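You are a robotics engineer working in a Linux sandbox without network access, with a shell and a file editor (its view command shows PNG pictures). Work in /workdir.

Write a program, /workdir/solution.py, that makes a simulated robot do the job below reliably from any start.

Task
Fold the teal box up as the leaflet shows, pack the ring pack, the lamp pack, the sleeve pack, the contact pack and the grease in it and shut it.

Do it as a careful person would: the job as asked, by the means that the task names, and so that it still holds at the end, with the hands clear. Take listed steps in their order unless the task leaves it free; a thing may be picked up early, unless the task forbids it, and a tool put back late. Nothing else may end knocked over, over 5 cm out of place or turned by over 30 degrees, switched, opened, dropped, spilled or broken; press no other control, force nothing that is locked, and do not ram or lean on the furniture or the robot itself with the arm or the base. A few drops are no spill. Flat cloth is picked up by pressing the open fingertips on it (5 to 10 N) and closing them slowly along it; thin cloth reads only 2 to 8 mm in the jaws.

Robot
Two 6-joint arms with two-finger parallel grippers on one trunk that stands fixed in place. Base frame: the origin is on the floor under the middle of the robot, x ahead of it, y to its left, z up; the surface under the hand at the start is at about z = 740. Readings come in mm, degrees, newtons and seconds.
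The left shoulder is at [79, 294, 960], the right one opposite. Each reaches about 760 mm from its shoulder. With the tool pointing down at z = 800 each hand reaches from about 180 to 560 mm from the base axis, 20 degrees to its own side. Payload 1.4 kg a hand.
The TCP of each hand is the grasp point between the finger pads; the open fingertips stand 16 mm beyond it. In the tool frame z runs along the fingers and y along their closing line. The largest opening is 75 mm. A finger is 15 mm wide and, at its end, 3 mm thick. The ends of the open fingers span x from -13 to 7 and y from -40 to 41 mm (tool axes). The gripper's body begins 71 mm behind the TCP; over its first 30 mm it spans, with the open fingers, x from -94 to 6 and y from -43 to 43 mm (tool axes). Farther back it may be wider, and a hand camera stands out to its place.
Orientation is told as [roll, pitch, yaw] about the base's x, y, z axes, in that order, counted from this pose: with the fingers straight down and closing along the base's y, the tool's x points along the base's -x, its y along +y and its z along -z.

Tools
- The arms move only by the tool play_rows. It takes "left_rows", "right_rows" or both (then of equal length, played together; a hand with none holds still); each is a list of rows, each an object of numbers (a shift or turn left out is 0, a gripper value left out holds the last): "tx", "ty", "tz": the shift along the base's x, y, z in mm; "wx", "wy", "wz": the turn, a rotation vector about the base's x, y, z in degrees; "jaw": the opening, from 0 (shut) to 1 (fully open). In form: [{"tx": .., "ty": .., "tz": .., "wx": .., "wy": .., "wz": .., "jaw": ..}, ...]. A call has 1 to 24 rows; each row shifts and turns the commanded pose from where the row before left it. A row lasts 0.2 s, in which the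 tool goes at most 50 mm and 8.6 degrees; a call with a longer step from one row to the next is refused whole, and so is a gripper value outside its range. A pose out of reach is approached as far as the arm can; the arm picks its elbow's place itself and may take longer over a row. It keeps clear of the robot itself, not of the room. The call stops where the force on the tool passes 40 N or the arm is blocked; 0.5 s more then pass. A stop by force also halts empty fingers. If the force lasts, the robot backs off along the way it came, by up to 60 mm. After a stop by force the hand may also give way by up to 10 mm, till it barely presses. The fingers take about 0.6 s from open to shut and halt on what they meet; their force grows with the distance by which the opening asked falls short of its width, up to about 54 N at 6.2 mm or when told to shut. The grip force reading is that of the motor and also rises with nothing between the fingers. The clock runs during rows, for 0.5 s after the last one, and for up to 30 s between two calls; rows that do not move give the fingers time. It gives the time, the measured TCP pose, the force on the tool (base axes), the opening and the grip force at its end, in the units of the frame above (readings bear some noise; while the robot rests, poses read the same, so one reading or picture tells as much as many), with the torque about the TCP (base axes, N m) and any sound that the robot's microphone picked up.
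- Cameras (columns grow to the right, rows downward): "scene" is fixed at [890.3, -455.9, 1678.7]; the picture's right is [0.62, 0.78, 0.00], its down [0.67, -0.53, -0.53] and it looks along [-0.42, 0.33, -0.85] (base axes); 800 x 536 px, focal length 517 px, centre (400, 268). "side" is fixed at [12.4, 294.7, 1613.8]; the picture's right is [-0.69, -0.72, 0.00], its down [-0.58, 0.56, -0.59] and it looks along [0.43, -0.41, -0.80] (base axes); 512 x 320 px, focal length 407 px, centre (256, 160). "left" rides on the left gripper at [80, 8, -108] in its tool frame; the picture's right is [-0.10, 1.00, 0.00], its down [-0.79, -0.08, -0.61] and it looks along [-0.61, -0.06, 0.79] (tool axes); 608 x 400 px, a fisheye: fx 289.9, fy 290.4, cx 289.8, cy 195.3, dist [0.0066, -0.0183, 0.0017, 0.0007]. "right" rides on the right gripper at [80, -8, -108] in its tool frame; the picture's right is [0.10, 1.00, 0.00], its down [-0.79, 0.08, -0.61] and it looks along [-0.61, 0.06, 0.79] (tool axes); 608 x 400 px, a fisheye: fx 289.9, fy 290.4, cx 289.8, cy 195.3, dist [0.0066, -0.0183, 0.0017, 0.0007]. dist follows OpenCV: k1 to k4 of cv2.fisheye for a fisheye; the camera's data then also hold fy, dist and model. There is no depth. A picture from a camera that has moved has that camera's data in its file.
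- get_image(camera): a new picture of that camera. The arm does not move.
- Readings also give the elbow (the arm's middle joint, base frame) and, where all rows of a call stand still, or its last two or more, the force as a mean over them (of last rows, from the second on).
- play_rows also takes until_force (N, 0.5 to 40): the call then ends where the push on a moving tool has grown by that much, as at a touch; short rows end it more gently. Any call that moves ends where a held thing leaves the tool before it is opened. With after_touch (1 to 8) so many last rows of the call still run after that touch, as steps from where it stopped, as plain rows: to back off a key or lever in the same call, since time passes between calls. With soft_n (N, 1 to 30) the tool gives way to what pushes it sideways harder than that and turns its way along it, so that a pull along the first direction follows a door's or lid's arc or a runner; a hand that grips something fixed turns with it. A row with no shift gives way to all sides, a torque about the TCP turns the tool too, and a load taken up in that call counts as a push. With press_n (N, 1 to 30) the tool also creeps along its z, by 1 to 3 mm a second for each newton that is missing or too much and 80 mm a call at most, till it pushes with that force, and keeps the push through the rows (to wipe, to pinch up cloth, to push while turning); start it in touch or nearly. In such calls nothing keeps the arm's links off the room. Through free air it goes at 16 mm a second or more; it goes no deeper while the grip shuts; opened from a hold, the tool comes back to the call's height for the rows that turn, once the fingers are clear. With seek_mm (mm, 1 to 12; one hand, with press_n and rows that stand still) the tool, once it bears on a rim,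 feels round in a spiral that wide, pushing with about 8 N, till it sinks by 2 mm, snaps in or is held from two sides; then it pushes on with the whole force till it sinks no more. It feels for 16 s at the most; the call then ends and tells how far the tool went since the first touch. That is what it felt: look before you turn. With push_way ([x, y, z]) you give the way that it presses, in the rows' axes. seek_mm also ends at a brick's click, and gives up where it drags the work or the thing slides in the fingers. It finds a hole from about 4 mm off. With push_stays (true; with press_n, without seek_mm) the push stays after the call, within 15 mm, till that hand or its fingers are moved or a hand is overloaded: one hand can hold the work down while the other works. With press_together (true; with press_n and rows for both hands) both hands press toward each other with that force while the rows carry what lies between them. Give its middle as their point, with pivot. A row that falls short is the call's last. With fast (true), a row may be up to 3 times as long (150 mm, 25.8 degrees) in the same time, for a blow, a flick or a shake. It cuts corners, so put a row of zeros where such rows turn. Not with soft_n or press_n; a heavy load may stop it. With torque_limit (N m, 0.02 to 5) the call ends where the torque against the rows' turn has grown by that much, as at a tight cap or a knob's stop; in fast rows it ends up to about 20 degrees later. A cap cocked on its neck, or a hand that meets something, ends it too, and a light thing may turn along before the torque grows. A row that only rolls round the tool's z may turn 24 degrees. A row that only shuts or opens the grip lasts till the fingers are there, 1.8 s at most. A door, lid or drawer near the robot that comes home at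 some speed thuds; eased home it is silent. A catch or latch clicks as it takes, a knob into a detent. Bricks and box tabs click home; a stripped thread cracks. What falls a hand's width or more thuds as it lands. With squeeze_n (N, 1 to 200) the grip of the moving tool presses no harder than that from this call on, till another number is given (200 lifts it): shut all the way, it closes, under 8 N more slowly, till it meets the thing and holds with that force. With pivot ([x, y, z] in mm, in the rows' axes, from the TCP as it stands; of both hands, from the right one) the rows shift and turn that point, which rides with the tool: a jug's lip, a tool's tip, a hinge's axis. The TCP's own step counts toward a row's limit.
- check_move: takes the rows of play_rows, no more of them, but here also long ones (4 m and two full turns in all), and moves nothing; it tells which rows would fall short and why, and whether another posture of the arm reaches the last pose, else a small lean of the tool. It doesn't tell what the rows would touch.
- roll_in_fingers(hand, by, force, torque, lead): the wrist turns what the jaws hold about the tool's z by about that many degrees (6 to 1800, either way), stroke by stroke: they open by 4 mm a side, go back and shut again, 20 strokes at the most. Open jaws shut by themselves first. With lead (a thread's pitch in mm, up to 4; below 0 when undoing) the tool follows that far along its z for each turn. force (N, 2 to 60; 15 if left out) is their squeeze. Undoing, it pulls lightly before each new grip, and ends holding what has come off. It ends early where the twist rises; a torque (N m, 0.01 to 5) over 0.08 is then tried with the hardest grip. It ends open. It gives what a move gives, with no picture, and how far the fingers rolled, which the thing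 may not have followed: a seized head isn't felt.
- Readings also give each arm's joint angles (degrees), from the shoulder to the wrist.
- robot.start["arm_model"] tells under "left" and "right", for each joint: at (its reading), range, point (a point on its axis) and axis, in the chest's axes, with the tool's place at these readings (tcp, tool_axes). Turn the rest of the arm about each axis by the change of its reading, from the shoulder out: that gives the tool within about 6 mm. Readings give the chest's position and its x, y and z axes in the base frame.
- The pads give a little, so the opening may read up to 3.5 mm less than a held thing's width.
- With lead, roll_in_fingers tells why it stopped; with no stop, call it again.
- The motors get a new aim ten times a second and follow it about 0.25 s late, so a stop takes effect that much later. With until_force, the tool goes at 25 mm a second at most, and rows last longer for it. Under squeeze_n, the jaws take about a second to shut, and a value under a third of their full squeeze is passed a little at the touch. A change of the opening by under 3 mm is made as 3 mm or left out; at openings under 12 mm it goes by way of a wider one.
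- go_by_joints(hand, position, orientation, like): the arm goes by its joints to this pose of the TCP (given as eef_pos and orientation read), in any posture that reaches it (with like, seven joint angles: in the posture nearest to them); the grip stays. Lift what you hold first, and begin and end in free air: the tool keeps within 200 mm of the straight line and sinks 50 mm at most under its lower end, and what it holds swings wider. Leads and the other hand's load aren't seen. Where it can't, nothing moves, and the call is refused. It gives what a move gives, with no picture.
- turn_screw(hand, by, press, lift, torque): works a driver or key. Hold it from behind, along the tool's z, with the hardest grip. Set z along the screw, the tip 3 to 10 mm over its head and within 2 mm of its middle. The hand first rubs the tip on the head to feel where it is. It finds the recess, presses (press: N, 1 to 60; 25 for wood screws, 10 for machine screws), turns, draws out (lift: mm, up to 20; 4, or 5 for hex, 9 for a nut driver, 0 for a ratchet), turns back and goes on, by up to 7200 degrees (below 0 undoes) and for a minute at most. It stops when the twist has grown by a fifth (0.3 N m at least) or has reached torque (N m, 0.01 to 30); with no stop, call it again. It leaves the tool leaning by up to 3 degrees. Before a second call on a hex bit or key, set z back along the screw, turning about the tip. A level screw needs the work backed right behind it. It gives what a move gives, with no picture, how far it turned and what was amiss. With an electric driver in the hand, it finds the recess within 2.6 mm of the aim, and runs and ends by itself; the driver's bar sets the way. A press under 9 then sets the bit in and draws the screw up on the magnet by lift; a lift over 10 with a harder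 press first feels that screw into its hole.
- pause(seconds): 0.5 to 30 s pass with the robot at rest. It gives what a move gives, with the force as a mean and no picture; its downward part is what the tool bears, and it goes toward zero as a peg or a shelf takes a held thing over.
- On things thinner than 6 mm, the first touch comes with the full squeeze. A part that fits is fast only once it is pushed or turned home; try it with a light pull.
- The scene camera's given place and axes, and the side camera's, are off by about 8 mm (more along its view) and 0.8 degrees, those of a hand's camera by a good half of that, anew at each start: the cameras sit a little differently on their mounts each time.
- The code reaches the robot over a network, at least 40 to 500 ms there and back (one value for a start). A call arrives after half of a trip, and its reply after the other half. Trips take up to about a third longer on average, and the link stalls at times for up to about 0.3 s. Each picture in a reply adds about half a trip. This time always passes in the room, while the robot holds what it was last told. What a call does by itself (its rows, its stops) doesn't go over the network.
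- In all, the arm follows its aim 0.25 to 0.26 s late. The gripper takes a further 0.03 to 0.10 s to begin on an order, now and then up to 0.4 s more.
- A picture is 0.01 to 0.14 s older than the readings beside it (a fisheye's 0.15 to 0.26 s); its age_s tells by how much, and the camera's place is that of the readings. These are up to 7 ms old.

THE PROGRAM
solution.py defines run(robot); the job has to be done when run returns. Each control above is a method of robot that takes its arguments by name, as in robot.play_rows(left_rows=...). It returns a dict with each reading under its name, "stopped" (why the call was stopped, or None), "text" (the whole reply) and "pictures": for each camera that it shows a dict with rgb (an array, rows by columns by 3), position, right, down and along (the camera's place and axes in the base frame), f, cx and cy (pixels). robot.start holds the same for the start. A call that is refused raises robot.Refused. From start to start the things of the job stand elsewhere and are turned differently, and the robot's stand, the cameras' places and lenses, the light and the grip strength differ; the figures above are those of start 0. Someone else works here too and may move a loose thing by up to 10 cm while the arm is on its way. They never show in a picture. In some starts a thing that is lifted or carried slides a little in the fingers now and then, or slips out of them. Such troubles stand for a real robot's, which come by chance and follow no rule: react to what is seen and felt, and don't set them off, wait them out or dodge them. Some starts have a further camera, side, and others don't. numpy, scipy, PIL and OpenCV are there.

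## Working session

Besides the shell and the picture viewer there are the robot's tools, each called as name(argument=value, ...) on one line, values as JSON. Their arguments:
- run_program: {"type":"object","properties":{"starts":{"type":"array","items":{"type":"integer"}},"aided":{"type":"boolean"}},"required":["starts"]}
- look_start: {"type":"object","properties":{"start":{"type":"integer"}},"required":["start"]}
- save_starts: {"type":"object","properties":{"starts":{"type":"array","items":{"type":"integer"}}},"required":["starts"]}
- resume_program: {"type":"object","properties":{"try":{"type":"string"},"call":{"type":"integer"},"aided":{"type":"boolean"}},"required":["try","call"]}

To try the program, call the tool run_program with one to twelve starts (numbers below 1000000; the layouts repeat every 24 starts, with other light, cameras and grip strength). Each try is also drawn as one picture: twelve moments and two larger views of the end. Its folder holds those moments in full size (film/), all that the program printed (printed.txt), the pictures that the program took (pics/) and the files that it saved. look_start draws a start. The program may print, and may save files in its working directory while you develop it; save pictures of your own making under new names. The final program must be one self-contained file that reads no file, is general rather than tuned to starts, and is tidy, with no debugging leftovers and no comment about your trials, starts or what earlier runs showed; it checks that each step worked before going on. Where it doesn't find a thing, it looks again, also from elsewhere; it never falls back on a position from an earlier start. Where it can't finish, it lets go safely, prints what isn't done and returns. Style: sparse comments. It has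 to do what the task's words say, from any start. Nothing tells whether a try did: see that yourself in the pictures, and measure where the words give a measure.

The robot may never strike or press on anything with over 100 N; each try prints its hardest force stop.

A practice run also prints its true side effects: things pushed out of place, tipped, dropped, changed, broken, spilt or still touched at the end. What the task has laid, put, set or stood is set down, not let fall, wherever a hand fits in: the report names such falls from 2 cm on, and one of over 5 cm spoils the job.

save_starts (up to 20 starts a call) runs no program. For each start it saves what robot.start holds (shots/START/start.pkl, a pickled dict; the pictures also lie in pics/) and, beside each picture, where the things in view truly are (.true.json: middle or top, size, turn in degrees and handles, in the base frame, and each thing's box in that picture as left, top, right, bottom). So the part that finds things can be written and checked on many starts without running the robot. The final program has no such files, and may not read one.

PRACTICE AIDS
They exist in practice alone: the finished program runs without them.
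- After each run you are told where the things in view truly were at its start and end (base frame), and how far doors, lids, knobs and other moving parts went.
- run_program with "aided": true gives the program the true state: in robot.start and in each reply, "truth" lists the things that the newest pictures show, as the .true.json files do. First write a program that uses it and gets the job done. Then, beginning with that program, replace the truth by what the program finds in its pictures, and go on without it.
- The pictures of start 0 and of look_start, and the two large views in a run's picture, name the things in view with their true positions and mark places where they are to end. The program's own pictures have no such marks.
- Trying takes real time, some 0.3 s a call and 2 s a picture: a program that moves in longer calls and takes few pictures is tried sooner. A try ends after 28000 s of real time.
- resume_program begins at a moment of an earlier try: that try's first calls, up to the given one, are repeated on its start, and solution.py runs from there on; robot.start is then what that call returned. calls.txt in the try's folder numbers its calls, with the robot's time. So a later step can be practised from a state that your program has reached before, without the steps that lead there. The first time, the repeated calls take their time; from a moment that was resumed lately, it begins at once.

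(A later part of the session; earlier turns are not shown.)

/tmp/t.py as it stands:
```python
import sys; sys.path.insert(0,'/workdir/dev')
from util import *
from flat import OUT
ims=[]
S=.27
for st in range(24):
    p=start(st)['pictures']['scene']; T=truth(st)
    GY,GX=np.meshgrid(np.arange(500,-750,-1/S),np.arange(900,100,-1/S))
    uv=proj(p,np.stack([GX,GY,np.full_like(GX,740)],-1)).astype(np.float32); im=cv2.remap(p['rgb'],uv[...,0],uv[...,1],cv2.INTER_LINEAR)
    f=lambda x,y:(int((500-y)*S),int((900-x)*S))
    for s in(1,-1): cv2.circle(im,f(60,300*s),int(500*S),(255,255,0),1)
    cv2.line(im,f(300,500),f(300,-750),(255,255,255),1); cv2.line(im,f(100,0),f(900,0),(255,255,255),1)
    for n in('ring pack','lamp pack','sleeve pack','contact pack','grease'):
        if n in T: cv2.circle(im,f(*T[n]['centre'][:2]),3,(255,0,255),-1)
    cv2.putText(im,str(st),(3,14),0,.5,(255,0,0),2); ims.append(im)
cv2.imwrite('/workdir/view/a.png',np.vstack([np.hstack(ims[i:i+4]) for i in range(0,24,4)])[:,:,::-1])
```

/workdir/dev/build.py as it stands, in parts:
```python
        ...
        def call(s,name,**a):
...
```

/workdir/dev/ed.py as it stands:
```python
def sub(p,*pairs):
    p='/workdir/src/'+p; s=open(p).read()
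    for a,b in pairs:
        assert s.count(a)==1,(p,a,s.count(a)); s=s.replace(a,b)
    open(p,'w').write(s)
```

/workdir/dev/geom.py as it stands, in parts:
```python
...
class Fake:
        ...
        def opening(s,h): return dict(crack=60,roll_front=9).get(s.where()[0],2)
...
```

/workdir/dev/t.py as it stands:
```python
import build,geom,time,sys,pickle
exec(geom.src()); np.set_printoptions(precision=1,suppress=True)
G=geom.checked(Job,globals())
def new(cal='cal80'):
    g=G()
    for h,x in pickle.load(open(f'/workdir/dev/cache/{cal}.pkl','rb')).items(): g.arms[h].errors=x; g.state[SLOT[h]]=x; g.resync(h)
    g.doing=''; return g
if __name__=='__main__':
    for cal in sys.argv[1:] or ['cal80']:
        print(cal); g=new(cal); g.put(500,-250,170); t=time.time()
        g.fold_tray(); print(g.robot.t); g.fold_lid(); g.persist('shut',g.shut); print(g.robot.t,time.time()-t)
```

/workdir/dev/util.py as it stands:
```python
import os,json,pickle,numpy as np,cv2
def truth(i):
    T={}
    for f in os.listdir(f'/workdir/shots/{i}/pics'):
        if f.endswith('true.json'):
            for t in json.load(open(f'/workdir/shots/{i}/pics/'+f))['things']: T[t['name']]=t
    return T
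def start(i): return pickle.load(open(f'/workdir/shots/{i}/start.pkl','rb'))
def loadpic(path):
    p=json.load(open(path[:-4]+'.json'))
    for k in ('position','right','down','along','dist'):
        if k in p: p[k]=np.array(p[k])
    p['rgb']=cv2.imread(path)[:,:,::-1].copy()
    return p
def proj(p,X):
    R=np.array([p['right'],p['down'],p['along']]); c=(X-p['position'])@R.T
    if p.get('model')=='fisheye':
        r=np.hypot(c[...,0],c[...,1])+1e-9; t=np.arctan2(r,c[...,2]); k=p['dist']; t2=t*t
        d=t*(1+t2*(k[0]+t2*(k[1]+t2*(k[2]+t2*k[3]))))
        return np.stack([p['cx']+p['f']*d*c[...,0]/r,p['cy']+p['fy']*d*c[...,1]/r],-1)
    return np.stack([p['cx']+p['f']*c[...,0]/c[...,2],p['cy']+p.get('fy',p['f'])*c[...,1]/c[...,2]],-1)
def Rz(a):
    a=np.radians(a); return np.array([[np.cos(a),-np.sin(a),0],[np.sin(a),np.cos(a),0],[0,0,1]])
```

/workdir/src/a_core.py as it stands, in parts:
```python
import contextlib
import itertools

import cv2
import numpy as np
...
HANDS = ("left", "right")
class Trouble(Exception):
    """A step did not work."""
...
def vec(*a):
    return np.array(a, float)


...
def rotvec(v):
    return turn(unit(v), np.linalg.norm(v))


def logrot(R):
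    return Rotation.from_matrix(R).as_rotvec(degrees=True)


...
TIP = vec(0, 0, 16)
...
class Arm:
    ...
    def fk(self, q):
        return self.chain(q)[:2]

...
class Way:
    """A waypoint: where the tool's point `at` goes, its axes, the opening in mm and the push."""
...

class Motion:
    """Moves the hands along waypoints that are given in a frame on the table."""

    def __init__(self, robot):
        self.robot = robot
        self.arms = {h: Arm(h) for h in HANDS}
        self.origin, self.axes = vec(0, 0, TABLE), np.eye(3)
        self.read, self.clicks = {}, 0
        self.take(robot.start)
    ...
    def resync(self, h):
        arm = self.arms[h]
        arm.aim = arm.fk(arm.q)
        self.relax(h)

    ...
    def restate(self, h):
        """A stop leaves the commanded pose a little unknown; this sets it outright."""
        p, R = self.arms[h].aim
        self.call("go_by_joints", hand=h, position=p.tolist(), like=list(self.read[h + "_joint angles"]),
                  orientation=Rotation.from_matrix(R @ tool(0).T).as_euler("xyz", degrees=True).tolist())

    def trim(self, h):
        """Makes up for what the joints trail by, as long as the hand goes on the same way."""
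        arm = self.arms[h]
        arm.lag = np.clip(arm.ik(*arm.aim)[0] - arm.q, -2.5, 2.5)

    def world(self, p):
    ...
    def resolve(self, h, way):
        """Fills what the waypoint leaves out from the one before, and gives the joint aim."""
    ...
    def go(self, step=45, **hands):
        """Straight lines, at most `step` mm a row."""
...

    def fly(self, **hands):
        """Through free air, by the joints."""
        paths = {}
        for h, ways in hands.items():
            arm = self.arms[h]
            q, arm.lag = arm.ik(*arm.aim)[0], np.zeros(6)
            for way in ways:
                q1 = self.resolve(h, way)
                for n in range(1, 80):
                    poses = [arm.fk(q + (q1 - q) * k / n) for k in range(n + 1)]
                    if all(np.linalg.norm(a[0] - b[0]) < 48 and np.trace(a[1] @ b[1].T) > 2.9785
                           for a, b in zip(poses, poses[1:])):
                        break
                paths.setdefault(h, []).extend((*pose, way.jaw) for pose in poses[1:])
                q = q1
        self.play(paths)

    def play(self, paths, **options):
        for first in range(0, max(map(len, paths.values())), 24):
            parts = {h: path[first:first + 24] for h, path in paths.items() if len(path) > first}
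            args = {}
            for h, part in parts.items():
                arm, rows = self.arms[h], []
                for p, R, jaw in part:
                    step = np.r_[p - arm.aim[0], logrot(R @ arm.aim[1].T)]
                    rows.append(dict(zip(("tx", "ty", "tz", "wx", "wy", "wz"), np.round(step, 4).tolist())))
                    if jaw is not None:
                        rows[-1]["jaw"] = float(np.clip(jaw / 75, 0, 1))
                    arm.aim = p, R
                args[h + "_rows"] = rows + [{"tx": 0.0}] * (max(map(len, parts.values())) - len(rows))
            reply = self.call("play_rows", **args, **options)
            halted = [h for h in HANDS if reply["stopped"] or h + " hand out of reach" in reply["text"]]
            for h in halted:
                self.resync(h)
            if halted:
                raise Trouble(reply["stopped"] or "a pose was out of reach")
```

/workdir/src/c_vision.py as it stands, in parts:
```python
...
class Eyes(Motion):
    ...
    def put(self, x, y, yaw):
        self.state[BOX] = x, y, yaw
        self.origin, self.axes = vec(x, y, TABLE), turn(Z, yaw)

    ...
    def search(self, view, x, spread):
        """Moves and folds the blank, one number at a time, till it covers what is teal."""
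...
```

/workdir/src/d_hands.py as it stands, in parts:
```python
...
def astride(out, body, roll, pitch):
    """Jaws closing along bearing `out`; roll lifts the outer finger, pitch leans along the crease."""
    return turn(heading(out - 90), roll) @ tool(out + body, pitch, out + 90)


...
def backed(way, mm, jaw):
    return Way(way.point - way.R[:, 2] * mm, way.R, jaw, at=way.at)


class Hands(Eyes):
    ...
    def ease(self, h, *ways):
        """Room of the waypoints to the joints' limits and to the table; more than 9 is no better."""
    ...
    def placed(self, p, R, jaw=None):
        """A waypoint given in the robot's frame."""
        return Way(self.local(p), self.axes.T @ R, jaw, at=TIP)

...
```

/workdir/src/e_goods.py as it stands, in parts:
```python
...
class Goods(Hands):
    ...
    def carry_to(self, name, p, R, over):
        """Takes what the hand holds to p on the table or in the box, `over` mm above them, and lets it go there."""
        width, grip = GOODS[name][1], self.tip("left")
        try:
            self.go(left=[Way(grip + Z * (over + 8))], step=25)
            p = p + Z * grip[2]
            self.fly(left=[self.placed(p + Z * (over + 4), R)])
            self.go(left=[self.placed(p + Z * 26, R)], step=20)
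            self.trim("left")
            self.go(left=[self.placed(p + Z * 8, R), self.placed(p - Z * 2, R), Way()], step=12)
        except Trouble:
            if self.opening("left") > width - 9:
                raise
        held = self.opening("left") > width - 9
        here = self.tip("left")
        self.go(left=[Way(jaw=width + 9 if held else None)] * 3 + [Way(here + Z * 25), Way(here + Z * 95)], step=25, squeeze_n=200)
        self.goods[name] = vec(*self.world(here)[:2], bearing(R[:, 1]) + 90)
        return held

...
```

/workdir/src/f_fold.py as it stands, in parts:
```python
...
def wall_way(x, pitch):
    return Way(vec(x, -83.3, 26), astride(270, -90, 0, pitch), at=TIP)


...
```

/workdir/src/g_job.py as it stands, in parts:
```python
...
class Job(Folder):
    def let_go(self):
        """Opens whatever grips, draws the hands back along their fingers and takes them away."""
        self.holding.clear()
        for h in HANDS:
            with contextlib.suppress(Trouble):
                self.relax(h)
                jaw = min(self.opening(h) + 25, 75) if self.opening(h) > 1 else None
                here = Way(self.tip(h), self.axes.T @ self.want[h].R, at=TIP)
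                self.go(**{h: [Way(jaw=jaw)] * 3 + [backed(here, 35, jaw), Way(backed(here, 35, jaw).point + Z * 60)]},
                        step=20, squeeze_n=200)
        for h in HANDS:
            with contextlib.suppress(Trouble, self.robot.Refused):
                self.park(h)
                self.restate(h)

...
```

```bash
cd /workdir/dev && PYTHONPATH=. python3 /tmp/e.py && timeout 550 python3 t.py cal80 2>&1 | tail -30; cat geom.py
```

```text
cal80
  raising the far side/crack:1129 body 1 rtable
  folding the far front ear/hold:704 body 3 rRBe
  rolling the front wall over/rise:712 body 2 rRBe
  rolling the front wall over/turn_inner_wall_down:1269 body 4 lI
  rolling the front wall over/turn_inner_wall_down:1279 body 1 lI
  rolling the front wall over/turn_inner_wall_down:1280 body 0 lI
  rolling the front wall over/turn_inner_wall_down:1281 body 2 lI
  rolling the front wall over/roll_front:1252 body 3 lI
  pressing the tabs home/press_tabs:1294 body 0 rT
316.8
  creasing the back ears/sweep:1213 body 3 rRw
  creasing the back ears/sweep:1215 body 4 rRw
  creasing the far wing/hold:704 body -10 ltable
  raising the back wall/rise:712 body 0 lR
585.4000000000001 4.814394950866699
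"""offline clearance check: fake robot + point models"""
import numpy as np, build
from scipy.spatial import cKDTree
ns={}; exec(build.source('a'),ns); Arm=ns['Arm']; turn=ns['turn']; X,Y,Z=np.eye(3); from flat import OUT
from scipy.spatial.transform import Rotation as Rot
def boxpts(lo,hi,d=10):
    g=np.stack(np.meshgrid(*[np.linspace(a,b,max(2,int((b-a)/d)+2)) for a,b in zip(lo,hi)]),-1).reshape(-1,3)
    return g[((g==lo)|(g==hi)).any(1)]
def cyl(a,b,r,d=12):
    u=(b-a)/np.linalg.norm(b-a); v=np.cross(u,[.3,.5,.81]); v/=np.linalg.norm(v); w=np.cross(u,v); t=np.linspace(0,2*np.pi,int(6.3*r/d)+3)
    ring=np.outer(np.cos(t),v)+np.outer(np.sin(t),w)
    return np.concatenate([c+ring*r for c in np.linspace(a,b,int(np.linalg.norm(b-a)/d)+2)]+[c+ring*r/2 for c in (a,b)])
FIN=np.array([(x,y,z) for z in np.linspace(16,-71,16) for x in np.linspace(-np.interp(-z,(-16,31,44,52),(8,45,62,92)),7,int(3+(16-z)/8)) for y in (0,min(26,(16-z)*.36))])
BODY=np.concatenate([boxpts((-94,-43,-101),(6,43,-71)),cyl(np.array([-44,0,-101.]),np.array([-44,0,-200.]),31),boxpts((60,-26,-130),(102,26,-90)),cyl(np.array([-15,0,-140.]),np.array([80,0,-112.]),8)])
def hand(arm,q,jaw,fingers=True,body=True):
    p,R,P,A=arm.chain(q); o=[]
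    if fingers: o+=[(FIN*[1,s,1]+Y*s*(jaw/2+2))@R.T+p for s in(1,-1)]
    if body:
        w=A[4]*-arm.sign; o+=[BODY@R.T+p,cyl(P[4],P[4]+w*95,31),cyl(P[3]-A[3]*35,P[3]+A[3]*35,32),cyl(P[3],P[4]+w*60,25),cyl(P[3],P[2],28,20)]
    return np.concatenate(o)
PAN={ # parent, hinge point, outward, polygon
'base':(None,None,None,[(-100,-85),(100,-85),(100,85),(-100,85)]),
'F':('base',(0,-86.8),(0,-1),[(-102,-87),(102,-87),(102,-139),(-102,-139)]),'T':('F',(0,-139.7),(0,-1),[(-98,-140),(98,-140),(98,-146),(-98,-146)]),
'I':('T',(0,-146.5),(0,-1),[(-98,-147),(98,-147),(96,-199),(-96,-199)]),'B':('base',(0,86.4),(0,1),[(-102,87),(102,87),(102,139),(-102,139)]),
'Lid':('B',(0,139.2),(0,1),[(-97,140),(97,140),(97,303),(-97,303)]),'Flap':('Lid',(0,303),(0,1),[(-92,303),(92,303),(81,350),(-81,350)])}
for n,s in(('R',1),('L',-1)):
    PAN[n]=('base',(101.5*s,0),(s,0),[(101.5*s,-84),(155*s,-84),(155*s,84),(101.5*s,84)])
    PAN[n+'w']=('Lid',(97.1*s,0),(s,0),[(97*s,146),(122*s,162),(143*s,198),(143*s,281),(97*s,297)])
    for e,t in(('Fe',-1),('Be',1)): PAN[n+e]=(n,(0,83*t),(0,t),[(105*s,83*t),(105*s,143.5*t),(143*s,143.5*t),(153.5*s,123*t),(153.5*s,83*t)])
def fill(poly):
    import cv2; P=np.array(poly,np.float32); g=np.stack(np.meshgrid(np.arange(P[:,0].min(),P[:,0].max(),6),np.arange(P[:,1].min(),P[:,1].max(),6)),-1).reshape(-1,2)
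    g=[p for p in g if cv2.pointPolygonTest(P,tuple(map(float,p)),False)>0]+[p for a,b in zip(P,np.roll(P,1,0)) for p in np.linspace(a,b,int(np.linalg.norm(a-b)/4)+2)]
    return np.c_[np.array(g),np.full(len(g),1.5)]
PTS={n:fill(v[3]) for n,v in PAN.items()}
def panels(ang):
    out={}
    for n in PAN:
        P=PTS[n]; m=n
        while PAN[m][0]:
            par,h,u,_=PAN[m]; h=np.array([*h,1.5]); P=(P-h)@turn(np.cross([*u,0],Z),ang.get(m,0)).T+h; m=par
        out[n]=P
    return out
class Fake:
    def __init__(s):
        s.arms={h:Arm(h) for h in('left','right')}; s.pose={'left':(np.array([330,200,980.]),ns['tool'](0)),'right':(np.array([320,-200,970.]),ns['tool'](0))}; s.jaw={h:75 for h in s.arms}; s.t=0; s.start=s.reply(); s.trace=[]
    def reply(s):
        r=dict(stopped=None,text='',time=s.t)
        for h,(p,R) in s.pose.items(): r.update({h+'_eef_pos':p,h+'_orientation':Rot.from_matrix(R@ns['tool'](0).T).as_euler('xyz',degrees=True),h+'_opening':s.jaw[h],h+'_finger_force':0,h+'_ft_force':np.zeros(3)})
        return r
    def pause(s,seconds): s.t+=seconds; s.trace=[]; return s.reply()
    def play_rows(s,**k):
        s.trace=[]; n=len(k.get('left_rows') or k.get('right_rows')); s.t+=n*.2+.9
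        for i in range(n):
            for h in s.arms:
                if h+'_rows' in k:
                    r=k[h+'_rows'][i]; v=np.array([r.get(a,0) for a in('tx','ty','tz','wx','wy','wz')],float); p,R=s.pose[h]
                    assert np.linalg.norm(v[:3])<=50 and np.linalg.norm(v[3:])<=8.6,v
                    s.pose[h]=p+v[:3],ns['rotvec'](v[3:])@R; s.jaw[h]=r.get('jaw',s.jaw[h]/75)*75
            s.trace.append((dict(s.pose),dict(s.jaw)))
        return s.reply()
def checked(Base,N):
    """prints per step: least ik room, hand-hand gap, gap of hand bodies to the raised panels"""
    import sys
    class G(Base):
        loud=False
        def __init__(s): super().__init__(Fake()); s.worst={}; s.edge=(-.21,275); s.packed=set(); s.crk=0
        def where(s):
            f=sys._getframe(2)
            while f.f_code.co_name in build.SKIP: f=f.f_back
            return f.f_code.co_name,f
        def opening(s,h): return dict(crack=60,roll_front=9).get(s.where()[0],2)
        def view(s,h): return None
        def urge(s,h,way,u,extra=0,*a): s.go(**{h:[way]},step=10); return 0
        def fit(s,*a,**k): return True
        def press_tabs(s): super().press_tabs(); s.clicks=2
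        def call(s,name,**a):
            r=super().call(name,**a); tr=s.robot.trace; hs=[h for h in s.arms if h+'_rows' in a]
            if not tr: return r
            room=gap=bb=999; who=why=''; fn,f=s.where(); ang={build.SH[n]:v for n,v in s.angles.items() if n!='base'}
            P=panels(ang); names=[n for n in P if P[n][:,2].max()>8 and fn not in('bend','shut','raise_back','slip_under_lid','twist')]
            for pose,jaw in tr[::-2]:
                ik={}
                for h in s.arms:
                    m=s.arms[h]; ik[h]=m.ik(*pose[h])
                    if h in hs and ik[h][1]<room: room=ik[h][1]; why=h[0]+'-'+WHY[int(np.argmin(m.why))]
                C={h:hand(s.arms[h],ik[h][0],jaw[h]) for h in ik}; gap=min(gap,cKDTree(C['left']).query(C['right'][::2],distance_upper_bound=80)[0].min())
                for h in hs:
                    m=s.arms[h]; B=s.local(hand(m,ik[h][0]+m.errors[:6]+m.sag(ik[h][0]),jaw[h],False)+m.shift(m.errors)); t=cKDTree(B)
                    for n,d in [('table',B[:,2].min())]+[(n,t.query(P[n],distance_upper_bound=40)[0].min()) for n in names]:
                        if d<bb: bb,who=d,h[0]+n
            if room<s.lim[0] or gap<s.lim[1] or bb<s.lim[2]: print(f"  {s.doing}/{fn}:{f.f_lineno} "+(f"room {room:.0f}{why} " if room<s.lim[0] else '')+(f"gap {gap:.0f} " if gap<s.lim[1] else '')+(f"body {bb:.0f} {who}" if bb<s.lim[2] else ''))
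            return r
        lim=(3,14,6)
    return G
WHY='span j4 j5 j6 j3 cam plate wrist J4 wall'.split()
def src(): return build.source().replace("room = min((510 - span)","self.why = ((510 - span)").replace("        return vec(self.sign * bearing(out)","        room = min(self.why)\n        return vec(self.sign * bearing(out)")
```

```bash
cd /workdir && python3 dev/build.py HELP=True "RESUME=('068_start32',6)" UNTIL=13
```

```text
(no output)
```

resume_program(try="068_start32", call=127, aided=true)

```text
start 32: the program ran to its end; ended at 351 s after 60 calls; force stops 0; side effects: kitbox lid is still touched; kitbox right dust is still touched; picture: runs/069_start32/film.png
truly, at the start (base frame, mm): teal box middle [505.0, 21.0, 741.0], turned 161.0 degrees; ring pack middle [612.0, 309.0, 750.0], turned -54.0 degrees; teal box inside top [505.0, 19.0, 743.0], turned 161.0 degrees; lamp pack middle [536.0, 373.0, 751.0], turned -38.0 degrees; sleeve pack middle [393.0, 244.0, 750.0], turned -137.0 degrees; contact pack middle [462.0, 310.0, 749.0], turned 155.0 degrees; grease middle [301.0, 219.0, 750.0], turned -89.0 degrees; teal box right back ear middle [347.0, -43.0, 741.0], turned to 0.0 degrees (shut 90.0, open 0.0); teal box right side middle [384.0, 63.0, 741.0], turned to 0.0 degrees (shut 90.0, open 0.0); teal box right lid wing middle [320.0, -152.0, 741.0], turned to 0.0 degrees (shut 90.0, open 0.0); teal box back wall middle [468.0, -86.0, 741.0], turned to -0.0 degrees (shut 90.0, open 0.0); teal box right front ear middle [422.0, 169.0, 741.0], turned to -0.0 degrees (shut 90.0, open 0.0); teal box lid middle [432.0, -188.0, 741.0], turned to 0.0 degrees (shut 90.0, open 0.0); green patch lead middle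 [287.0, 473.0, 743.0]; green patch plug middle [405.0, 439.0, 745.0], turned -78.0 degrees; teal box front wall middle [543.0, 128.0, 741.0], turned to -0.0 degrees (shut 90.0, open 0.0)
truly, at the end (base frame, mm): teal box middle [355.0, -53.0, 787.0], turned 131.0 degrees; ring pack middle [612.0, 309.0, 750.0], turned -54.0 degrees; teal box inside top [354.0, -55.0, 788.0], turned 131.0 degrees; lamp pack middle [536.0, 373.0, 751.0], turned -38.0 degrees; sleeve pack middle [393.0, 244.0, 750.0], turned -137.0 degrees; contact pack middle [462.0, 310.0, 749.0], turned 155.0 degrees; grease middle [301.0, 219.0, 750.0], turned -89.0 degrees; teal box left lid wing middle [275.0, -292.0, 792.0], turned to 0.1 degrees (shut 90.0, open 0.0); teal box left back ear middle [344.0, -186.0, 797.0], turned to 54.9 degrees (shut 90.0, open 0.0); teal box lid middle [205.0, -207.0, 832.0], turned to 14.0 degrees (shut 90.0, open 0.0); teal box lid flap middle [142.0, -281.0, 869.0], turned to 1.3 degrees (shut 90.0, open 0.0); teal box back wall middle [273.0, -131.0, 800.0], turned to 1.3 degrees (shut 90.0, open 0.0); green patch plug middle [405.0, 439.0, 745.0], turned -78.0 degrees; teal box left side middle [429.0, -134.0, 773.0], turned to 78.2 degrees (shut 90.0, open 0.0); teal box right back ear middle [229.0, -69.0, 857.0], turned to 28.1 degrees (shut 90.0, open 0.0); teal box right lid wing middle [130.0, -127.0, 875.0], turned to 1.4 degrees (shut 90.0, open 0.0)
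truly, parts that move: teal box right back ear turns from 90 (shut) to 0 (open) degrees: 0 at the start, -24.6 to 120.3 on the way, 28.1 at the end; teal box right side turns from 90 (shut) to 0 (open) degrees: 0 at the start, 0 to 147 on the way, 83.3 at the end; teal box right lid wing turns from 90 (shut) to 0 (open) degrees: 0 at the start, 0 to 1.4 on the way, 1.4 at the end; teal box back wall turns from 90 (shut) to 0 (open) degrees: -0 at the start, -2.7 to 5.9 on the way, 1.3 at the end; teal box right front ear turns from 90 (shut) to 0 (open) degrees: -0 at the start, -25.5 to 132.6 on the way, 85.7 at the end; teal box lid turns from 90 (shut) to 0 (open) degrees: 0 at the start, 0 to 19.6 on the way, 14 at the end; teal box front wall turns from 90 (shut) to 0 (open) degrees: -0 at the start, -1.9 to 90.5 on the way, 68.3 at the end; teal box lid flap turns from 90 (shut) to 0 (open) degrees: 0 at the start, 0 to 1.3 on the way, 1.3 at the end
```

```bash
cd /workdir; cut -c1-200 runs/069_*/out.txt
```

```text
== 6 folding the far back ear after #127 real 0
#128 sweep t=235 r[-133 122 98] e[2 0 2] F[9 -5 -1] o0/43 | 
#129 sweep t=239 r[-69 78 17] e[-6 3 1] F[-2 2 0] o0/42 | 433,-209,187 t1 z742 B=-3 F=1 LBe=108 L=77
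#130 sweep t=242 r[-132 122 96] e[4 0 -5] F[3 0 -2] o0/42 | LBe=55
#131 look t=244 r[12 99 175] e[2 0 0] F[-2 0 2] o0/42 | R=84
 fit right ok 171/2 e[2.6 -0.7 0.4] 
== 7 folding the near back ear after #132 real 1
#133 sweep t=247 r[139 120 96] e[3 -2 0] F[-5 3 -1] o0/42 | 
#134 sweep t=252 r[70 71 16] e[7 -3 0] F[-2 1 0] o0/42 | 433,-209,187 RBe=120 B=-1 F=0
#135 sweep t=254 r[140 120 101] e[4 -2 0] F[2 -3 -2] o0/42 | RBe=62 R=83
#136 look t=258 r[96 102 176] e[2 -1 1] F[1 0 0] o0/43 | 
 fit right ok 249/1 e[2.7 -1.3 0.6] 
== 8 folding the far front ear after #137 real 1
#138 hold t=259 r[3 64 100] e[3 2 2] F[7 -2 -1] o0/42 | 
#139 hold t=262 r[6 65 -1] e[6 3 -4] F[-1 0 20] o0/42 | B=0
#140 sweep t=264 l[-132 -126 89] e[4 -4 -7] F[1 -1 -2] o0/43 | 434,-209,187 Lid=5
#141 sweep t=269 l[-67 -68 24] e[-3 6 8] F[3 -3 0] o0/42 | LFe=120 L=75
#142 sweep t=271 l[-135 -120 97] e[1 2 -4] F[1 -1 -2] o0/42 | LFe=62
#143 look t=273 l[8 -191 171] e[-1 2 -4] F[-1 0 -1] o0/42 | 
 fit left ok 177/1 e[1.3 -2.7 -0.1] 
== 9 folding the near front ear after #144 real 2
#145 sweep t=275 l[135 -122 94] e[0 0 -2] F[-2 5 -1] o0/42 | 
#146 sweep t=280 l[71 -60 23] e[4 4 7] F[1 -3 0] o0/42 | R=80 RFe=133
#147 sweep t=282 l[137 -122 98] e[1 0 -3] F[0 -2 -3] o0/43 | RFe=70
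#148 look t=284 l[97 -170 176] e[2 2 1] F[1 -1 -2] o0/42 | 
 fit left ok 238/1 e[2.1 -1.7 0.3] RFe:52/70
== 10 rolling the front wall over after #149 real 3
#150 rise t=286 r[11 62 109] e[5 -3 -1] F[-5 0 -1] o0/41 | 
#151 look t=288 r[113 39 174] e[2 -1 -1] F[1 0 0] o0/42 | 
 fit right ok 214/0 e[2.4 -1.6 0.1] 
#153 roll_front t=292 l[23 -248 110] e[1 2 0] F[0 1 0] o0/42 r[115 61 102] e[2 0 3] F[-5 1 0] o45/0 | 
#154 roll_front t=293 l[23 -239 49] e[1 1 4] F[3 -4 4] o0/43 r[105 34 31] e[0 -1 2] F[2 0 2] o45/0 | 
#155 roll_front t=295 r[104 34 31] e[-1 -1 2] F[-1 0 1] o2/55 | 435,-209,187 R=83
#156 roll_front t=296 r[109 38 53] e[5 -1 -2] F[4 -2 -2] o2/55 | 429,-210,187 t5 z759 R=81
#157 roll_front t=298 l[24 -180 12] e[2 0 2] F[3 -3 3] o0/41 | 
#158 roll_front t=301 l[23 -181 13] e[1 -3 -7] F[-1 -1 -2] o0/43 r[110 34 29] e[6 -1 0] F[0 0 16] o2/55 | 431,-210,186 R=84 F=10 T=5 I=4
#159 roll_front t=304 l[24 -109 90] e[2 -4 -2] F[4 -3 0] o0/42 | R=83 RFe=86 F=72 T=10 I=6 LFe=82
#160 roll_front t=306 r[105 34 29] e[5 -1 0] F[1 0 14] o2/55 | R=92 RFe=89 T=9
#161 roll_front t=308 l[25 -44 71] e[3 -4 3] F[-2 0 5] o56/0 | RFe=90 F=90 T=61 I=14 LFe=110 L=79
#162 turn_inner_wall_down t=309 l[24 -43 62] e[2 -4 15] F[3 -4 9] o56/0 | T=65 I=21 LFe=114 L=83
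#163 turn_inner_wall_down t=311 l[22 -44 57] e[0 -3 18] F[1 -1 8] o53/0 | T=67 I=27 LFe=111 L=86
#164 turn_inner_wall_down t=312 l[21 -44 55] e[-1 -1 21] F[1 -1 9] o51/1 | T=68 I=28 L=87
#165 turn_inner_wall_down t=315 l[23 -40 68] e[1 0 1] F[2 -4 1] o56/0 | T=61 I=22 LFe=94 L=86
#166 turn_inner_wall_down t=318 l[24 -70 13] e[2 -26 -20] F[0 1 2] o50/0 | F=89 T=82 I=82 LFe=90 L=88
#167 turn_inner_wall_down t=319 l[27 -73 4] e[5 1 -4] F[3 -4 2] o42/1 | T=78 I=70
#168 turn_inner_wall_down t=321 STOP stopped in row 2 (left hand): the held thing left the tool; the comman l[26 -77 6] e[4 2 -2] F[0 0 0] o23/4 | 432,-210,186 I=86
rolling the front wall over: stopped in row 2 (left hand): the held thing left the tool; the commanded pose is now the measured one
#169 let_go t=322 l[26 -77 6] e[0 0 0] F[1 0 0] o23/4 | 
#170 let_go t=325 l[32 -96 62] e[-7 -16 -48] F[-3 -3 -12] o50/14 | 427,-174,189 t9 z767 B=1 RFe=89 F=82 T=53 I=71 LFe=89
#171 let_go t=326 r[104 5 48] e[1 -5 3] F[2 1 6] o2/55 | 425,-172,189 t10 z768 T=52 I=72
#172 let_go t=328 r[104 21 106] e[2 0 -4] F[-2 0 1] o27/0 | 421,-183,188 t8 z791 R=88 B=-2 T=50 I=74
#173 park t=331 l[38 -521 188] e[-5 -1 -2] F[-4 0 0] o49/11 | 324,238,160 t22 z887 RBe=27
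#174 restate t=332 | 321,239,160 t22 z887 
#175 park t=335 r[118 75 186] e[2 0 -4] F[2 0 -1] o27/0 | F=81
#176 restate t=336 | 
#177 look t=339 ['the right upper arm leant on something, up to 6 N'] l[30 -171 179] e[-28 -20 4] F[-4 -6 0] o50/14 | 355,-90,129 t19 z871 T=46 I=76
 fit left BAD 56/96 e[81.4 -120.6 58.1] RBe:57/27 RFe:70/89 F:50/81 I:30/76 LFe:64/89 L:75/88 HELPED
#179 look t=340 ['right hand out of reach, approached as far as the arm can: row 3 (row 3: the arm would meet the other arm; sho', 'the right upper arm leant on something, up to 8 N'] r[-71 88 182] e[
#180 let_go t=342 l[18 -56 178] e[2 -5 0] F[-6 -1 0] o49/10 | 353,-88,129 t18 z872 I=79
#181 let_go t=343 ['the right upper arm leant on something, up to 4 N'] l[18 -58 177] e[0 -2 0] F[2 -1 -1] o74/0 | 345,-75,130 t25 z864 R=83 B=6 RFe=86 F=69 T=44 I=47 LFe=84 L=80
#182 let_go t=344 r[-70 87 182] e[1 0 0] F[-1 2 0] o27/0 | F=68
#183 let_go t=345 r[-73 89 182] e[-3 2 0] F[-1 2 0] o52/0 | 343,-72,131 t25 z863 
#184 park t=348 l[317 -228 189] e[-2 -2 -1] F[-2 -2 -1] o74/0 | 354,-53,131 t22 z787 RBe=28 Rw=1 B=1 Lid=14 Flap=1 L=78
#185 restate t=349 | 
#186 park t=350 r[-147 152 190] e[1 1 0] F[-2 -3 0] o52/0 | 355,-53,131 t22 z787 
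#187 restate t=351 | 
Not done: rolling the front wall over (a pose was out of reach), and all that comes after it.
```

```bash
cd /workdir/dev && cat > /tmp/e.py <<'EOF'
from ed import sub
s=open('/workdir/src/a_core.py').read()
i=s.index('    def play(self, paths')
s=s[:i]+'''    def play(self, paths, carrying=False, **options):
        """Card that slips in the fingers stops a call. Unless a thing is being carried, the paths are then taken up again."""
        slips = 0
        while any(paths.values()):
            parts, args = {h: path[:24] for h, path in paths.items() if path}, {}
            count = max(map(len, parts.values()))
            for h, part in parts.items():
                arm, rows = self.arms[h], []
                for p, R, jaw in part:
                    step = np.r_[p - arm.aim[0], logrot(R @ arm.aim[1].T)]
                    rows.append(dict(zip(("tx", "ty", "tz", "wx", "wy", "wz"), np.round(step, 4).tolist())))
                    if jaw is not None:
                        rows[-1]["jaw"] = float(np.clip(jaw / 75, 0, 1))
                    arm.aim = p, R
                args[h + "_rows"] = rows + [{"tx": 0.0}] * (count - len(rows))
            reply = self.call("play_rows", **args, **options)
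            slip = re.search(r"row (\\d+).*left the tool", reply["stopped"] or "")
            if slip and not carrying and (slips := slips + 1) < 5:
                for h, arm in self.arms.items():
                    first, *rest = paths.get(h, [])[int(slip[1]) - 1:] or [(*arm.aim, None)]
                    arm.aim = arm.fk(arm.q)
                    paths[h] = line(arm.aim, first, 20) + rest
                continue
            halted = [h for h in HANDS if reply["stopped"] or h + " hand out of reach" in reply["text"]]
            for h in halted:
                self.resync(h)
            if halted:
                raise Trouble(reply["stopped"] or "a pose was out of reach")
            paths = {h: path[24:] for h, path in paths.items()}
'''
open('/workdir/src/a_core.py','w').write(s)
sub('a_core.py',
('import itertools\n','import itertools\nimport re\n'),
('''            p, R = self.arms[h].aim
            for way in hands.pop(h, ()):
                p1, R1 = self.arms[h].fk(self.resolve(h, way))
                w = logrot(R1 @ R.T)
                n = int(max(np.linalg.norm(p1 - p) / step, np.linalg.norm(w) / 8)) + 1
                paths.setdefault(h, []).extend(
                    (p + (p1 - p) * k / n, rotvec(w * k / n) @ R, way.jaw) for k in range(1, n + 1))
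                p, R = p1, R1
''','''            pose = self.arms[h].aim
            for way in hands.pop(h, ()):
                start, pose = pose, self.arms[h].fk(self.resolve(h, way))
                paths.setdefault(h, []).extend(line(start, (*pose, way.jaw), step))
'''),
('''class Motion:''','''def line(start, end, step):
    """Rows (place, axes, opening) from one pose to another."""
    (p, R), (p1, R1, jaw) = start, end
    w = logrot(R1 @ R.T)
    n = int(max(np.linalg.norm(p1 - p) / step, np.linalg.norm(w) / 8)) + 1
    return [(p + (p1 - p) * k / n, rotvec(w * k / n) @ R, jaw) for k in range(1, n + 1)]


class Motion:'''),
('''    def fly(self, **hands):''','''    def fly(self, carrying=False, **hands):'''),
('''                q = q1
        self.play(paths)''','''                q = q1
        self.play(paths, carrying)'''))
sub('e_goods.py',
('''Z * (over + 8))], step=25)''','''Z * (over + 8))], step=25, carrying=True)'''),
('''Z * (over + 4), R)])''','''Z * (over + 4), R)], carrying=True)'''),
('''self.placed(p + Z * 26, R)], step=20)''','''self.placed(p + Z * 26, R)], step=20, carrying=True)'''),
('''self.placed(p - Z * 2, R), Way()], step=12)''','''self.placed(p - Z * 2, R), Way()], step=12, carrying=True)'''))
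sub('f_fold.py',
('''            if inner < before + 6:''','''            if inner < before + 14:'''),
('''                push = min(push + 3, 16)''','''                push = min(push + 1, 12)'''),
('''        self.go(left=[Way(), Way(jaw=40), Way(), Way(), Way(backed(wall_way(22, -24), 70, 40).point + Z * 20, at=TIP)],
                right=[Way(), Way(jaw=35), Way(), Way(), Way(vec(101, 60, 115))])
''','''        self.go(left=[Way(), Way(jaw=75), Way(), Way(), Way(), Way(vec(22, -83, 110))])
        self.go(right=[Way(), Way(), Way(jaw=35), Way(), Way(), Way(vec(101, 60, 115))])
'''))
sub('g_job.py',
('''jaw = min(self.opening(h) + 25, 75) if self.opening(h) > 1 else None''','''jaw = 75 if self.opening(h) > 1 else None'''),
('''[Way(jaw=jaw)] * 3 + away''','''[Way(jaw=jaw)] * 4 + away'''))
EOF
PYTHONPATH=. python3 /tmp/e.py && timeout 550 python3 t.py cal80 2>&1 | tail -3; cd ..; python3 dev/build.py HELP=True "RESUME=('069_start32',10)" UNTIL=15
```

```text
  creasing the far wing/hold:719 body -10 ltable
  raising the back wall/rise:727 body 0 lR
587.9000000000001 5.529303550720215
```

resume_program(try="069_start32", call=149, aided=true)

```text
start 32: the program ran to its end; ended at 414 s after 70 calls; force stops 0; side effects: none; picture: runs/070_start32/film.png
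truly, at the start (base frame, mm): teal box middle [505.0, 21.0, 741.0], turned 161.0 degrees; ring pack middle [612.0, 309.0, 750.0], turned -54.0 degrees; teal box inside top [505.0, 19.0, 743.0], turned 161.0 degrees; lamp pack middle [536.0, 373.0, 751.0], turned -38.0 degrees; sleeve pack middle [393.0, 244.0, 750.0], turned -137.0 degrees; contact pack middle [462.0, 310.0, 749.0], turned 155.0 degrees; grease middle [301.0, 219.0, 750.0], turned -89.0 degrees; teal box right back ear middle [347.0, -43.0, 741.0], turned to 0.0 degrees (shut 90.0, open 0.0); teal box right side middle [384.0, 63.0, 741.0], turned to 0.0 degrees (shut 90.0, open 0.0); teal box right lid wing middle [320.0, -152.0, 741.0], turned to 0.0 degrees (shut 90.0, open 0.0); teal box back wall middle [468.0, -86.0, 741.0], turned to -0.0 degrees (shut 90.0, open 0.0); teal box right front ear middle [422.0, 169.0, 741.0], turned to -0.0 degrees (shut 90.0, open 0.0); teal box lid middle [432.0, -188.0, 741.0], turned to 0.0 degrees (shut 90.0, open 0.0); green patch lead middle [287.0, 473.0, 743.0]; green patch plug middle [405.0, 439.0, 745.0], turned -78.0 degrees; teal box front wall middle [543.0, 128.0, 741.0], turned to -0.0 degrees (shut 90.0, open 0.0)
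truly, at the end (base frame, mm): teal box middle [425.0, -206.0, 742.0], turned -173.0 degrees; ring pack middle [612.0, 309.0, 750.0], turned -54.0 degrees; teal box inside top [425.0, -208.0, 743.0], turned -173.0 degrees; lamp pack middle [536.0, 373.0, 751.0], turned -38.0 degrees; sleeve pack middle [393.0, 244.0, 750.0], turned -137.0 degrees; contact pack middle [462.0, 310.0, 749.0], turned 155.0 degrees; grease middle [301.0, 219.0, 750.0], turned -89.0 degrees; teal box right back ear middle [360.0, -312.0, 770.0], turned to 62.2 degrees (shut 90.0, open 0.0); teal box right side middle [322.0, -219.0, 768.0], turned to 85.3 degrees (shut 90.0, open 0.0); teal box back wall middle [439.0, -319.0, 742.0], turned to -0.1 degrees (shut 90.0, open 0.0); teal box right lid wing middle [336.0, -444.0, 749.0], turned to 0.1 degrees (shut 90.0, open 0.0); teal box right front ear middle [337.0, -123.0, 770.0], turned to 69.7 degrees (shut 90.0, open 0.0); green patch plug middle [405.0, 439.0, 745.0], turned -78.0 degrees; teal box left back ear middle [528.0, -294.0, 776.0], turned to 55.0 degrees (shut 90.0, open 0.0); teal box lid middle [452.0, -426.0, 748.0], turned to 4.9 degrees (shut 90.0, open 0.0); green patch lead middle [287.0, 473.0, 743.0]
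truly, parts that move: teal box right back ear turns from 90 (shut) to 0 (open) degrees: 0 at the start, -8.3 to 120.3 on the way, 62.2 at the end; teal box right side turns from 90 (shut) to 0 (open) degrees: 0 at the start, 0 to 92 on the way, 85.3 at the end; teal box right lid wing turns from 90 (shut) to 0 (open) degrees: 0 at the start, 0 to 0.1 on the way, 0.1 at the end; teal box back wall turns from 90 (shut) to 0 (open) degrees: -0 at the start, -2.7 to 0.2 on the way, -0.1 at the end; teal box right front ear turns from 90 (shut) to 0 (open) degrees: -0 at the start, -3 to 132.6 on the way, 69.7 at the end; teal box lid turns from 90 (shut) to 0 (open) degrees: 0 at the start, 0 to 4.9 on the way, 4.9 at the end; teal box front wall turns from 90 (shut) to 0 (open) degrees: -0 at the start, -0 to 90.5 on the way, 12.7 at the end; teal box inner wall turns from 90 (shut) to 0 (open) degrees: 0.2 at the start, 0.1 to 110.2 on the way, 52.1 at the end
```

```bash
cd /workdir; cut -c1-200 runs/070_*/out.txt | tail -n +12
```

```text
#160 roll_front t=305 r[107 34 28] e[6 -1 -1] F[1 -1 13] o2/55 | R=92 RFe=89 T=23
#161 roll_front t=308 l[24 -39 73] e[2 1 5] F[1 -4 4] o57/0 | RFe=90 F=90 T=61 I=14 LFe=110 L=79
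#162 turn_inner_wall_down t=310 l[22 -38 63] e[0 1 16] F[0 0 8] o57/0 | T=65 I=21 LFe=114 L=83
#163 turn_inner_wall_down t=312 l[21 -40 76] e[-1 3 1] F[0 1 1] o57/0 | T=56 I=17 LFe=94 L=85
#164 turn_inner_wall_down t=314 l[22 -49 35] e[0 -8 -5] F[0 1 4] o54/1 | F=87 T=81 I=44 LFe=89 L=88
#165 turn_inner_wall_down t=316 l[22 -72 17] e[0 -13 -1] F[-1 3 2] o35/1 | F=89 I=83 LFe=90
#166 turn_inner_wall_down t=318 l[24 -71 5] e[2 3 -3] F[0 1 2] o42/0 | F=88 T=78 I=66
#167 turn_inner_wall_down t=319 l[24 -76 6] e[2 3 -2] F[-7 11 0] o25/3 | 429,-210,186 T=76 I=86
#168 turn_inner_wall_down t=320 l[24 -84 6] e[2 -1 -2] F[-2 2 3] o9/56 | F=90 T=70 I=110
#169 roll_front t=323 l[26 -84 101] e[4 -1 -9] F[3 -4 0] o75/0 | RFe=89 F=50 T=44 I=59 LFe=78 L=78
#170 roll_front t=325 r[105 58 115] e[4 -2 0] F[-1 -1 -3] o35/0 | R=85 RFe=83
#171 look t=328 l[60 -178 173] e[0 2 -2] F[-2 1 1] o75/0 | 
 fit left ok 198/10 e[1.1 0.7 1.1] RBe:51/62 T:63/44 I:100/59 LFe:85/78
#173 look t=331 r[78 40 177] e[3 -1 2] F[1 0 0] o35/0 | 
 fit right ok 255/0 e[2. -0. 1.1] T:34/44
#175 roll_front t=334 l[21 -249 112] e[-1 1 2] F[-1 0 0] o0/42 r[108 60 101] e[3 -1 1] F[-3 1 1] o45/0 | 
#176 roll_front t=336 l[23 -240 47] e[1 0 2] F[1 -1 1] o0/42 r[104 36 32] e[1 1 3] F[3 1 2] o45/0 | 
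#177 roll_front t=338 r[102 36 32] e[0 1 3] F[1 0 2] o2/55 | 429,-209,187 R=87 RFe=84 F=49 I=58 LFe=77
#178 roll_front t=339 l[25 -181 11] e[3 -1 1] F[2 -1 1] o0/42 | RFe=85
#179 roll_front t=341 l[25 -179 18] e[3 -1 -2] F[0 -1 -1] o0/42 r[105 36 30] e[2 1 1] F[-1 0 15] o2/55 | 
#180 roll_front t=344 l[22 -94 102] e[0 10 10] F[3 -3 0] o0/42 | 
#181 roll_front t=346 r[103 36 30] e[2 1 1] F[3 -1 13] o2/54 | R=91 RFe=88
#182 roll_front t=348 l[27 -40 78] e[5 0 9] F[2 -3 7] o57/0 | F=48 T=46 I=61 L=79
#183 turn_inner_wall_down t=350 l[24 -41 73] e[2 -3 26] F[2 -4 13] o57/0 | F=47 I=62
#184 turn_inner_wall_down t=352 l[25 -51 79] e[3 -2 -7] F[-1 1 0] o57/0 | F=40 T=44 I=59 LFe=73 L=78
#185 turn_inner_wall_down t=355 l[31 -74 27] e[9 -35 -23] F[1 -4 4] o57/0 | RFe=70 F=0 T=57 I=79 LFe=71 L=80
#186 turn_inner_wall_down t=356 l[31 -99 10] e[9 -25 2] F[5 -13 7] o42/1 | RFe=88 T=78 I=104 L=78
#187 turn_inner_wall_down t=357 l[29 -95 10] e[7 -16 2] F[-1 1 5] o25/1 | I=106 LFe=63
#188 turn_inner_wall_down t=359 l[25 -83 11] e[3 0 3] F[-2 3 4] o0/55 | RFe=89 F=11 T=67 I=97 LFe=85 L=58
#189 roll_front t=362 l[29 -85 90] e[7 -2 -20] F[-2 3 -2] o75/0 | 429,-207,187 RFe=71 F=4 T=44 I=60 LFe=63 L=63
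#190 roll_front t=364 r[108 56 115] e[7 -4 0] F[0 0 -2] o35/0 | R=85 RFe=70 F=13
#191 look t=366 l[62 -178 172] e[2 2 -3] F[0 2 0] o75/0 | 
 fit left ok 244/1 e[1.1 -2.3 0.6] RFe:84/70 LFe:85/63
#193 look t=370 r[77 39 176] e[2 -1 1] F[2 0 -1] o35/0 | 
 fit right ok 213/0 e[1.3 -2.2 0.5] T:57/44
#195 roll_front t=373 l[23 -249 111] e[1 1 1] F[-1 1 0] o0/42 r[106 60 101] e[2 -1 1] F[-3 -1 0] o45/0 | 
#196 roll_front t=374 l[24 -240 46] e[2 0 1] F[0 -1 0] o0/42 r[103 36 32] e[0 1 2] F[2 1 2] o45/0 | 
#197 roll_front t=376 r[104 35 30] e[2 0 1] F[1 1 0] o2/55 | 426,-207,187 R=88 F=12
#198 roll_front t=378 r[105 40 54] e[4 1 -1] F[-4 0 -3] o2/55 | 424,-207,187 t6 z760 R=86 F=14
#199 roll_front t=380 l[25 -181 12] e[3 -1 2] F[1 0 0] o0/42 | 424,-207,188 t6 z760 
#200 roll_front t=382 l[27 -179 16] e[5 -1 -4] F[1 1 -2] o0/42 r[107 37 28] e[5 2 -1] F[-2 1 14] o2/55 | 424,-208,187 R=88 F=11
#201 roll_front t=385 l[23 -93 103] e[1 11 11] F[-3 1 -1] o0/42 | 
#202 roll_front t=386 r[106 37 28] e[5 2 -1] F[2 0 14] o2/55 | R=91 RFe=69 F=2
#203 roll_front t=389 l[34 -50 46] e[12 -10 -23] F[1 -2 0] o57/0 | 
#204 turn_inner_wall_down t=391 l[34 -63 18] e[12 -24 -29] F[1 -2 0] o57/0 | T=37 I=52
#205 turn_inner_wall_down t=392 l[31 -88 6] e[9 -14 -2] F[-4 9 3] o42/1 | R=92 F=0
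#206 turn_inner_wall_down t=393 l[31 -92 6] e[9 -13 -2] F[0 1 3] o24/1 | RFe=70
#207 turn_inner_wall_down t=395 l[29 -95 6] e[7 -12 -2] F[-1 2 4] o0/50 | RFe=79 F=1
#208 roll_front t=398 l[26 -84 97] e[4 -1 -13] F[1 -4 -1] o75/0 | RFe=70 F=2
#209 roll_front t=400 r[103 59 114] e[2 -1 -1] F[-3 0 -2] o35/0 | 425,-206,187 R=85 F=13
#210 look t=402 l[60 -178 172] e[1 2 -3] F[-2 3 1] o75/0 | 
 fit left ok 196/30 e[2. -8.5 0.8] RFe:82/70 F:228/13 T:58/37 LFe:85/63 HELPED
#212 let_go t=404 l[58 -173 171] e[2 1 0] F[-1 0 0] o75/0 | 
#213 let_go t=405 l[60 -173 172] e[1 1 0] F[-1 0 0] o75/0 | 
#214 let_go t=406 r[98 62 114] e[1 -1 0] F[0 1 -1] o35/0 | 
#215 let_go t=408 r[98 62 114] e[0 0 0] F[-1 0 -1] o75/0 | 
#216 park t=410 l[30 -512 189] e[-3 2 -1] F[-4 1 0] o75/0 | 
#217 restate t=411 | 
#218 park t=414 r[109 80 189] e[3 -2 -1] F[3 1 -3] o75/0 | 
#219 restate t=414 | 
Not done: rolling the front wall over (it failed every time), and all that comes after it.
```

```bash
cd /workdir/dev && cat > t5.py <<'EOF'
from t import *
for cal in ('cal80','cal104'):
    g=new(cal)
    for place in [(436,-200,190),(421,-135,193),(410,-100,205),(400,-70,205),(397,-27,207),(420,-60,215)]:
        g.put(*place)
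        print(place,[round(g.ease('left',Way(vec(35,-83,12),astride(270,-90,0,p),at=TIP)),0) for p in (-24,-12,0,12,24)],[round(g.ease('left',Way(vec(-80,-83,57),astride(270,-90,0,24),force=-Z*f,at=vec(-88,0,-72))),0) for f in (15,35)])
EOF
python3 t5.py; ls cache; ls ../runs/070_start32 ../runs/070_start32/film | head -30
```

```text
(436, -200, 190) [np.float64(7.0), np.float64(-5.0), np.float64(-18.0), np.float64(-32.0), np.float64(-46.0)] [np.float64(-46.0), np.float64(-46.0)]
(421, -135, 193) [9, 9, 9, np.float64(-3.0), np.float64(-17.0)] [np.float64(-16.0), np.float64(-16.0)]
(410, -100, 205) [9, 9, 9, 9, np.float64(9.0)] [9, 9]
(400, -70, 205) [np.float64(7.0), 9, 9, 9, 9] [9, 9]
(397, -27, 207) [np.float64(6.0), 9, 9, 9, 9] [9, 9]
(420, -60, 215) [9, 9, 9, 9, 9] [9, 9]
(436, -200, 190) [np.float64(6.0), np.float64(-5.0), np.float64(-18.0), np.float64(-32.0), np.float64(-46.0)] [np.float64(-46.0), np.float64(-46.0)]
(421, -135, 193) [9, 9, 9, np.float64(-3.0), np.float64(-17.0)] [np.float64(-16.0), np.float64(-16.0)]
(410, -100, 205) [9, 9, 9, 9, np.float64(8.0)] [9, 9]
(400, -70, 205) [np.float64(7.0), 9, 9, 9, 9] [9, 9]
(397, -27, 207) [np.float64(6.0), 9, 9, 9, 9] [9, 9]
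(420, -60, 215) [9, 9, 9, 9, 9] [9, 9]
cal104.pkl
cal56.pkl
cal8.pkl
cal80.pkl
../runs/070_start32:
calls.txt
film
film.png
out.txt
pics
pics.pkl
printed.txt
solution.py
states.pkl

../runs/070_start32/film:
00_232s.png
01_244s.png
02_257s.png
03_271s.png
04_286s.png
05_304s.png
06_320s.png
07_338s.png
08_356s.png
09_377s.png
10_398s.png
11_414s.png
```

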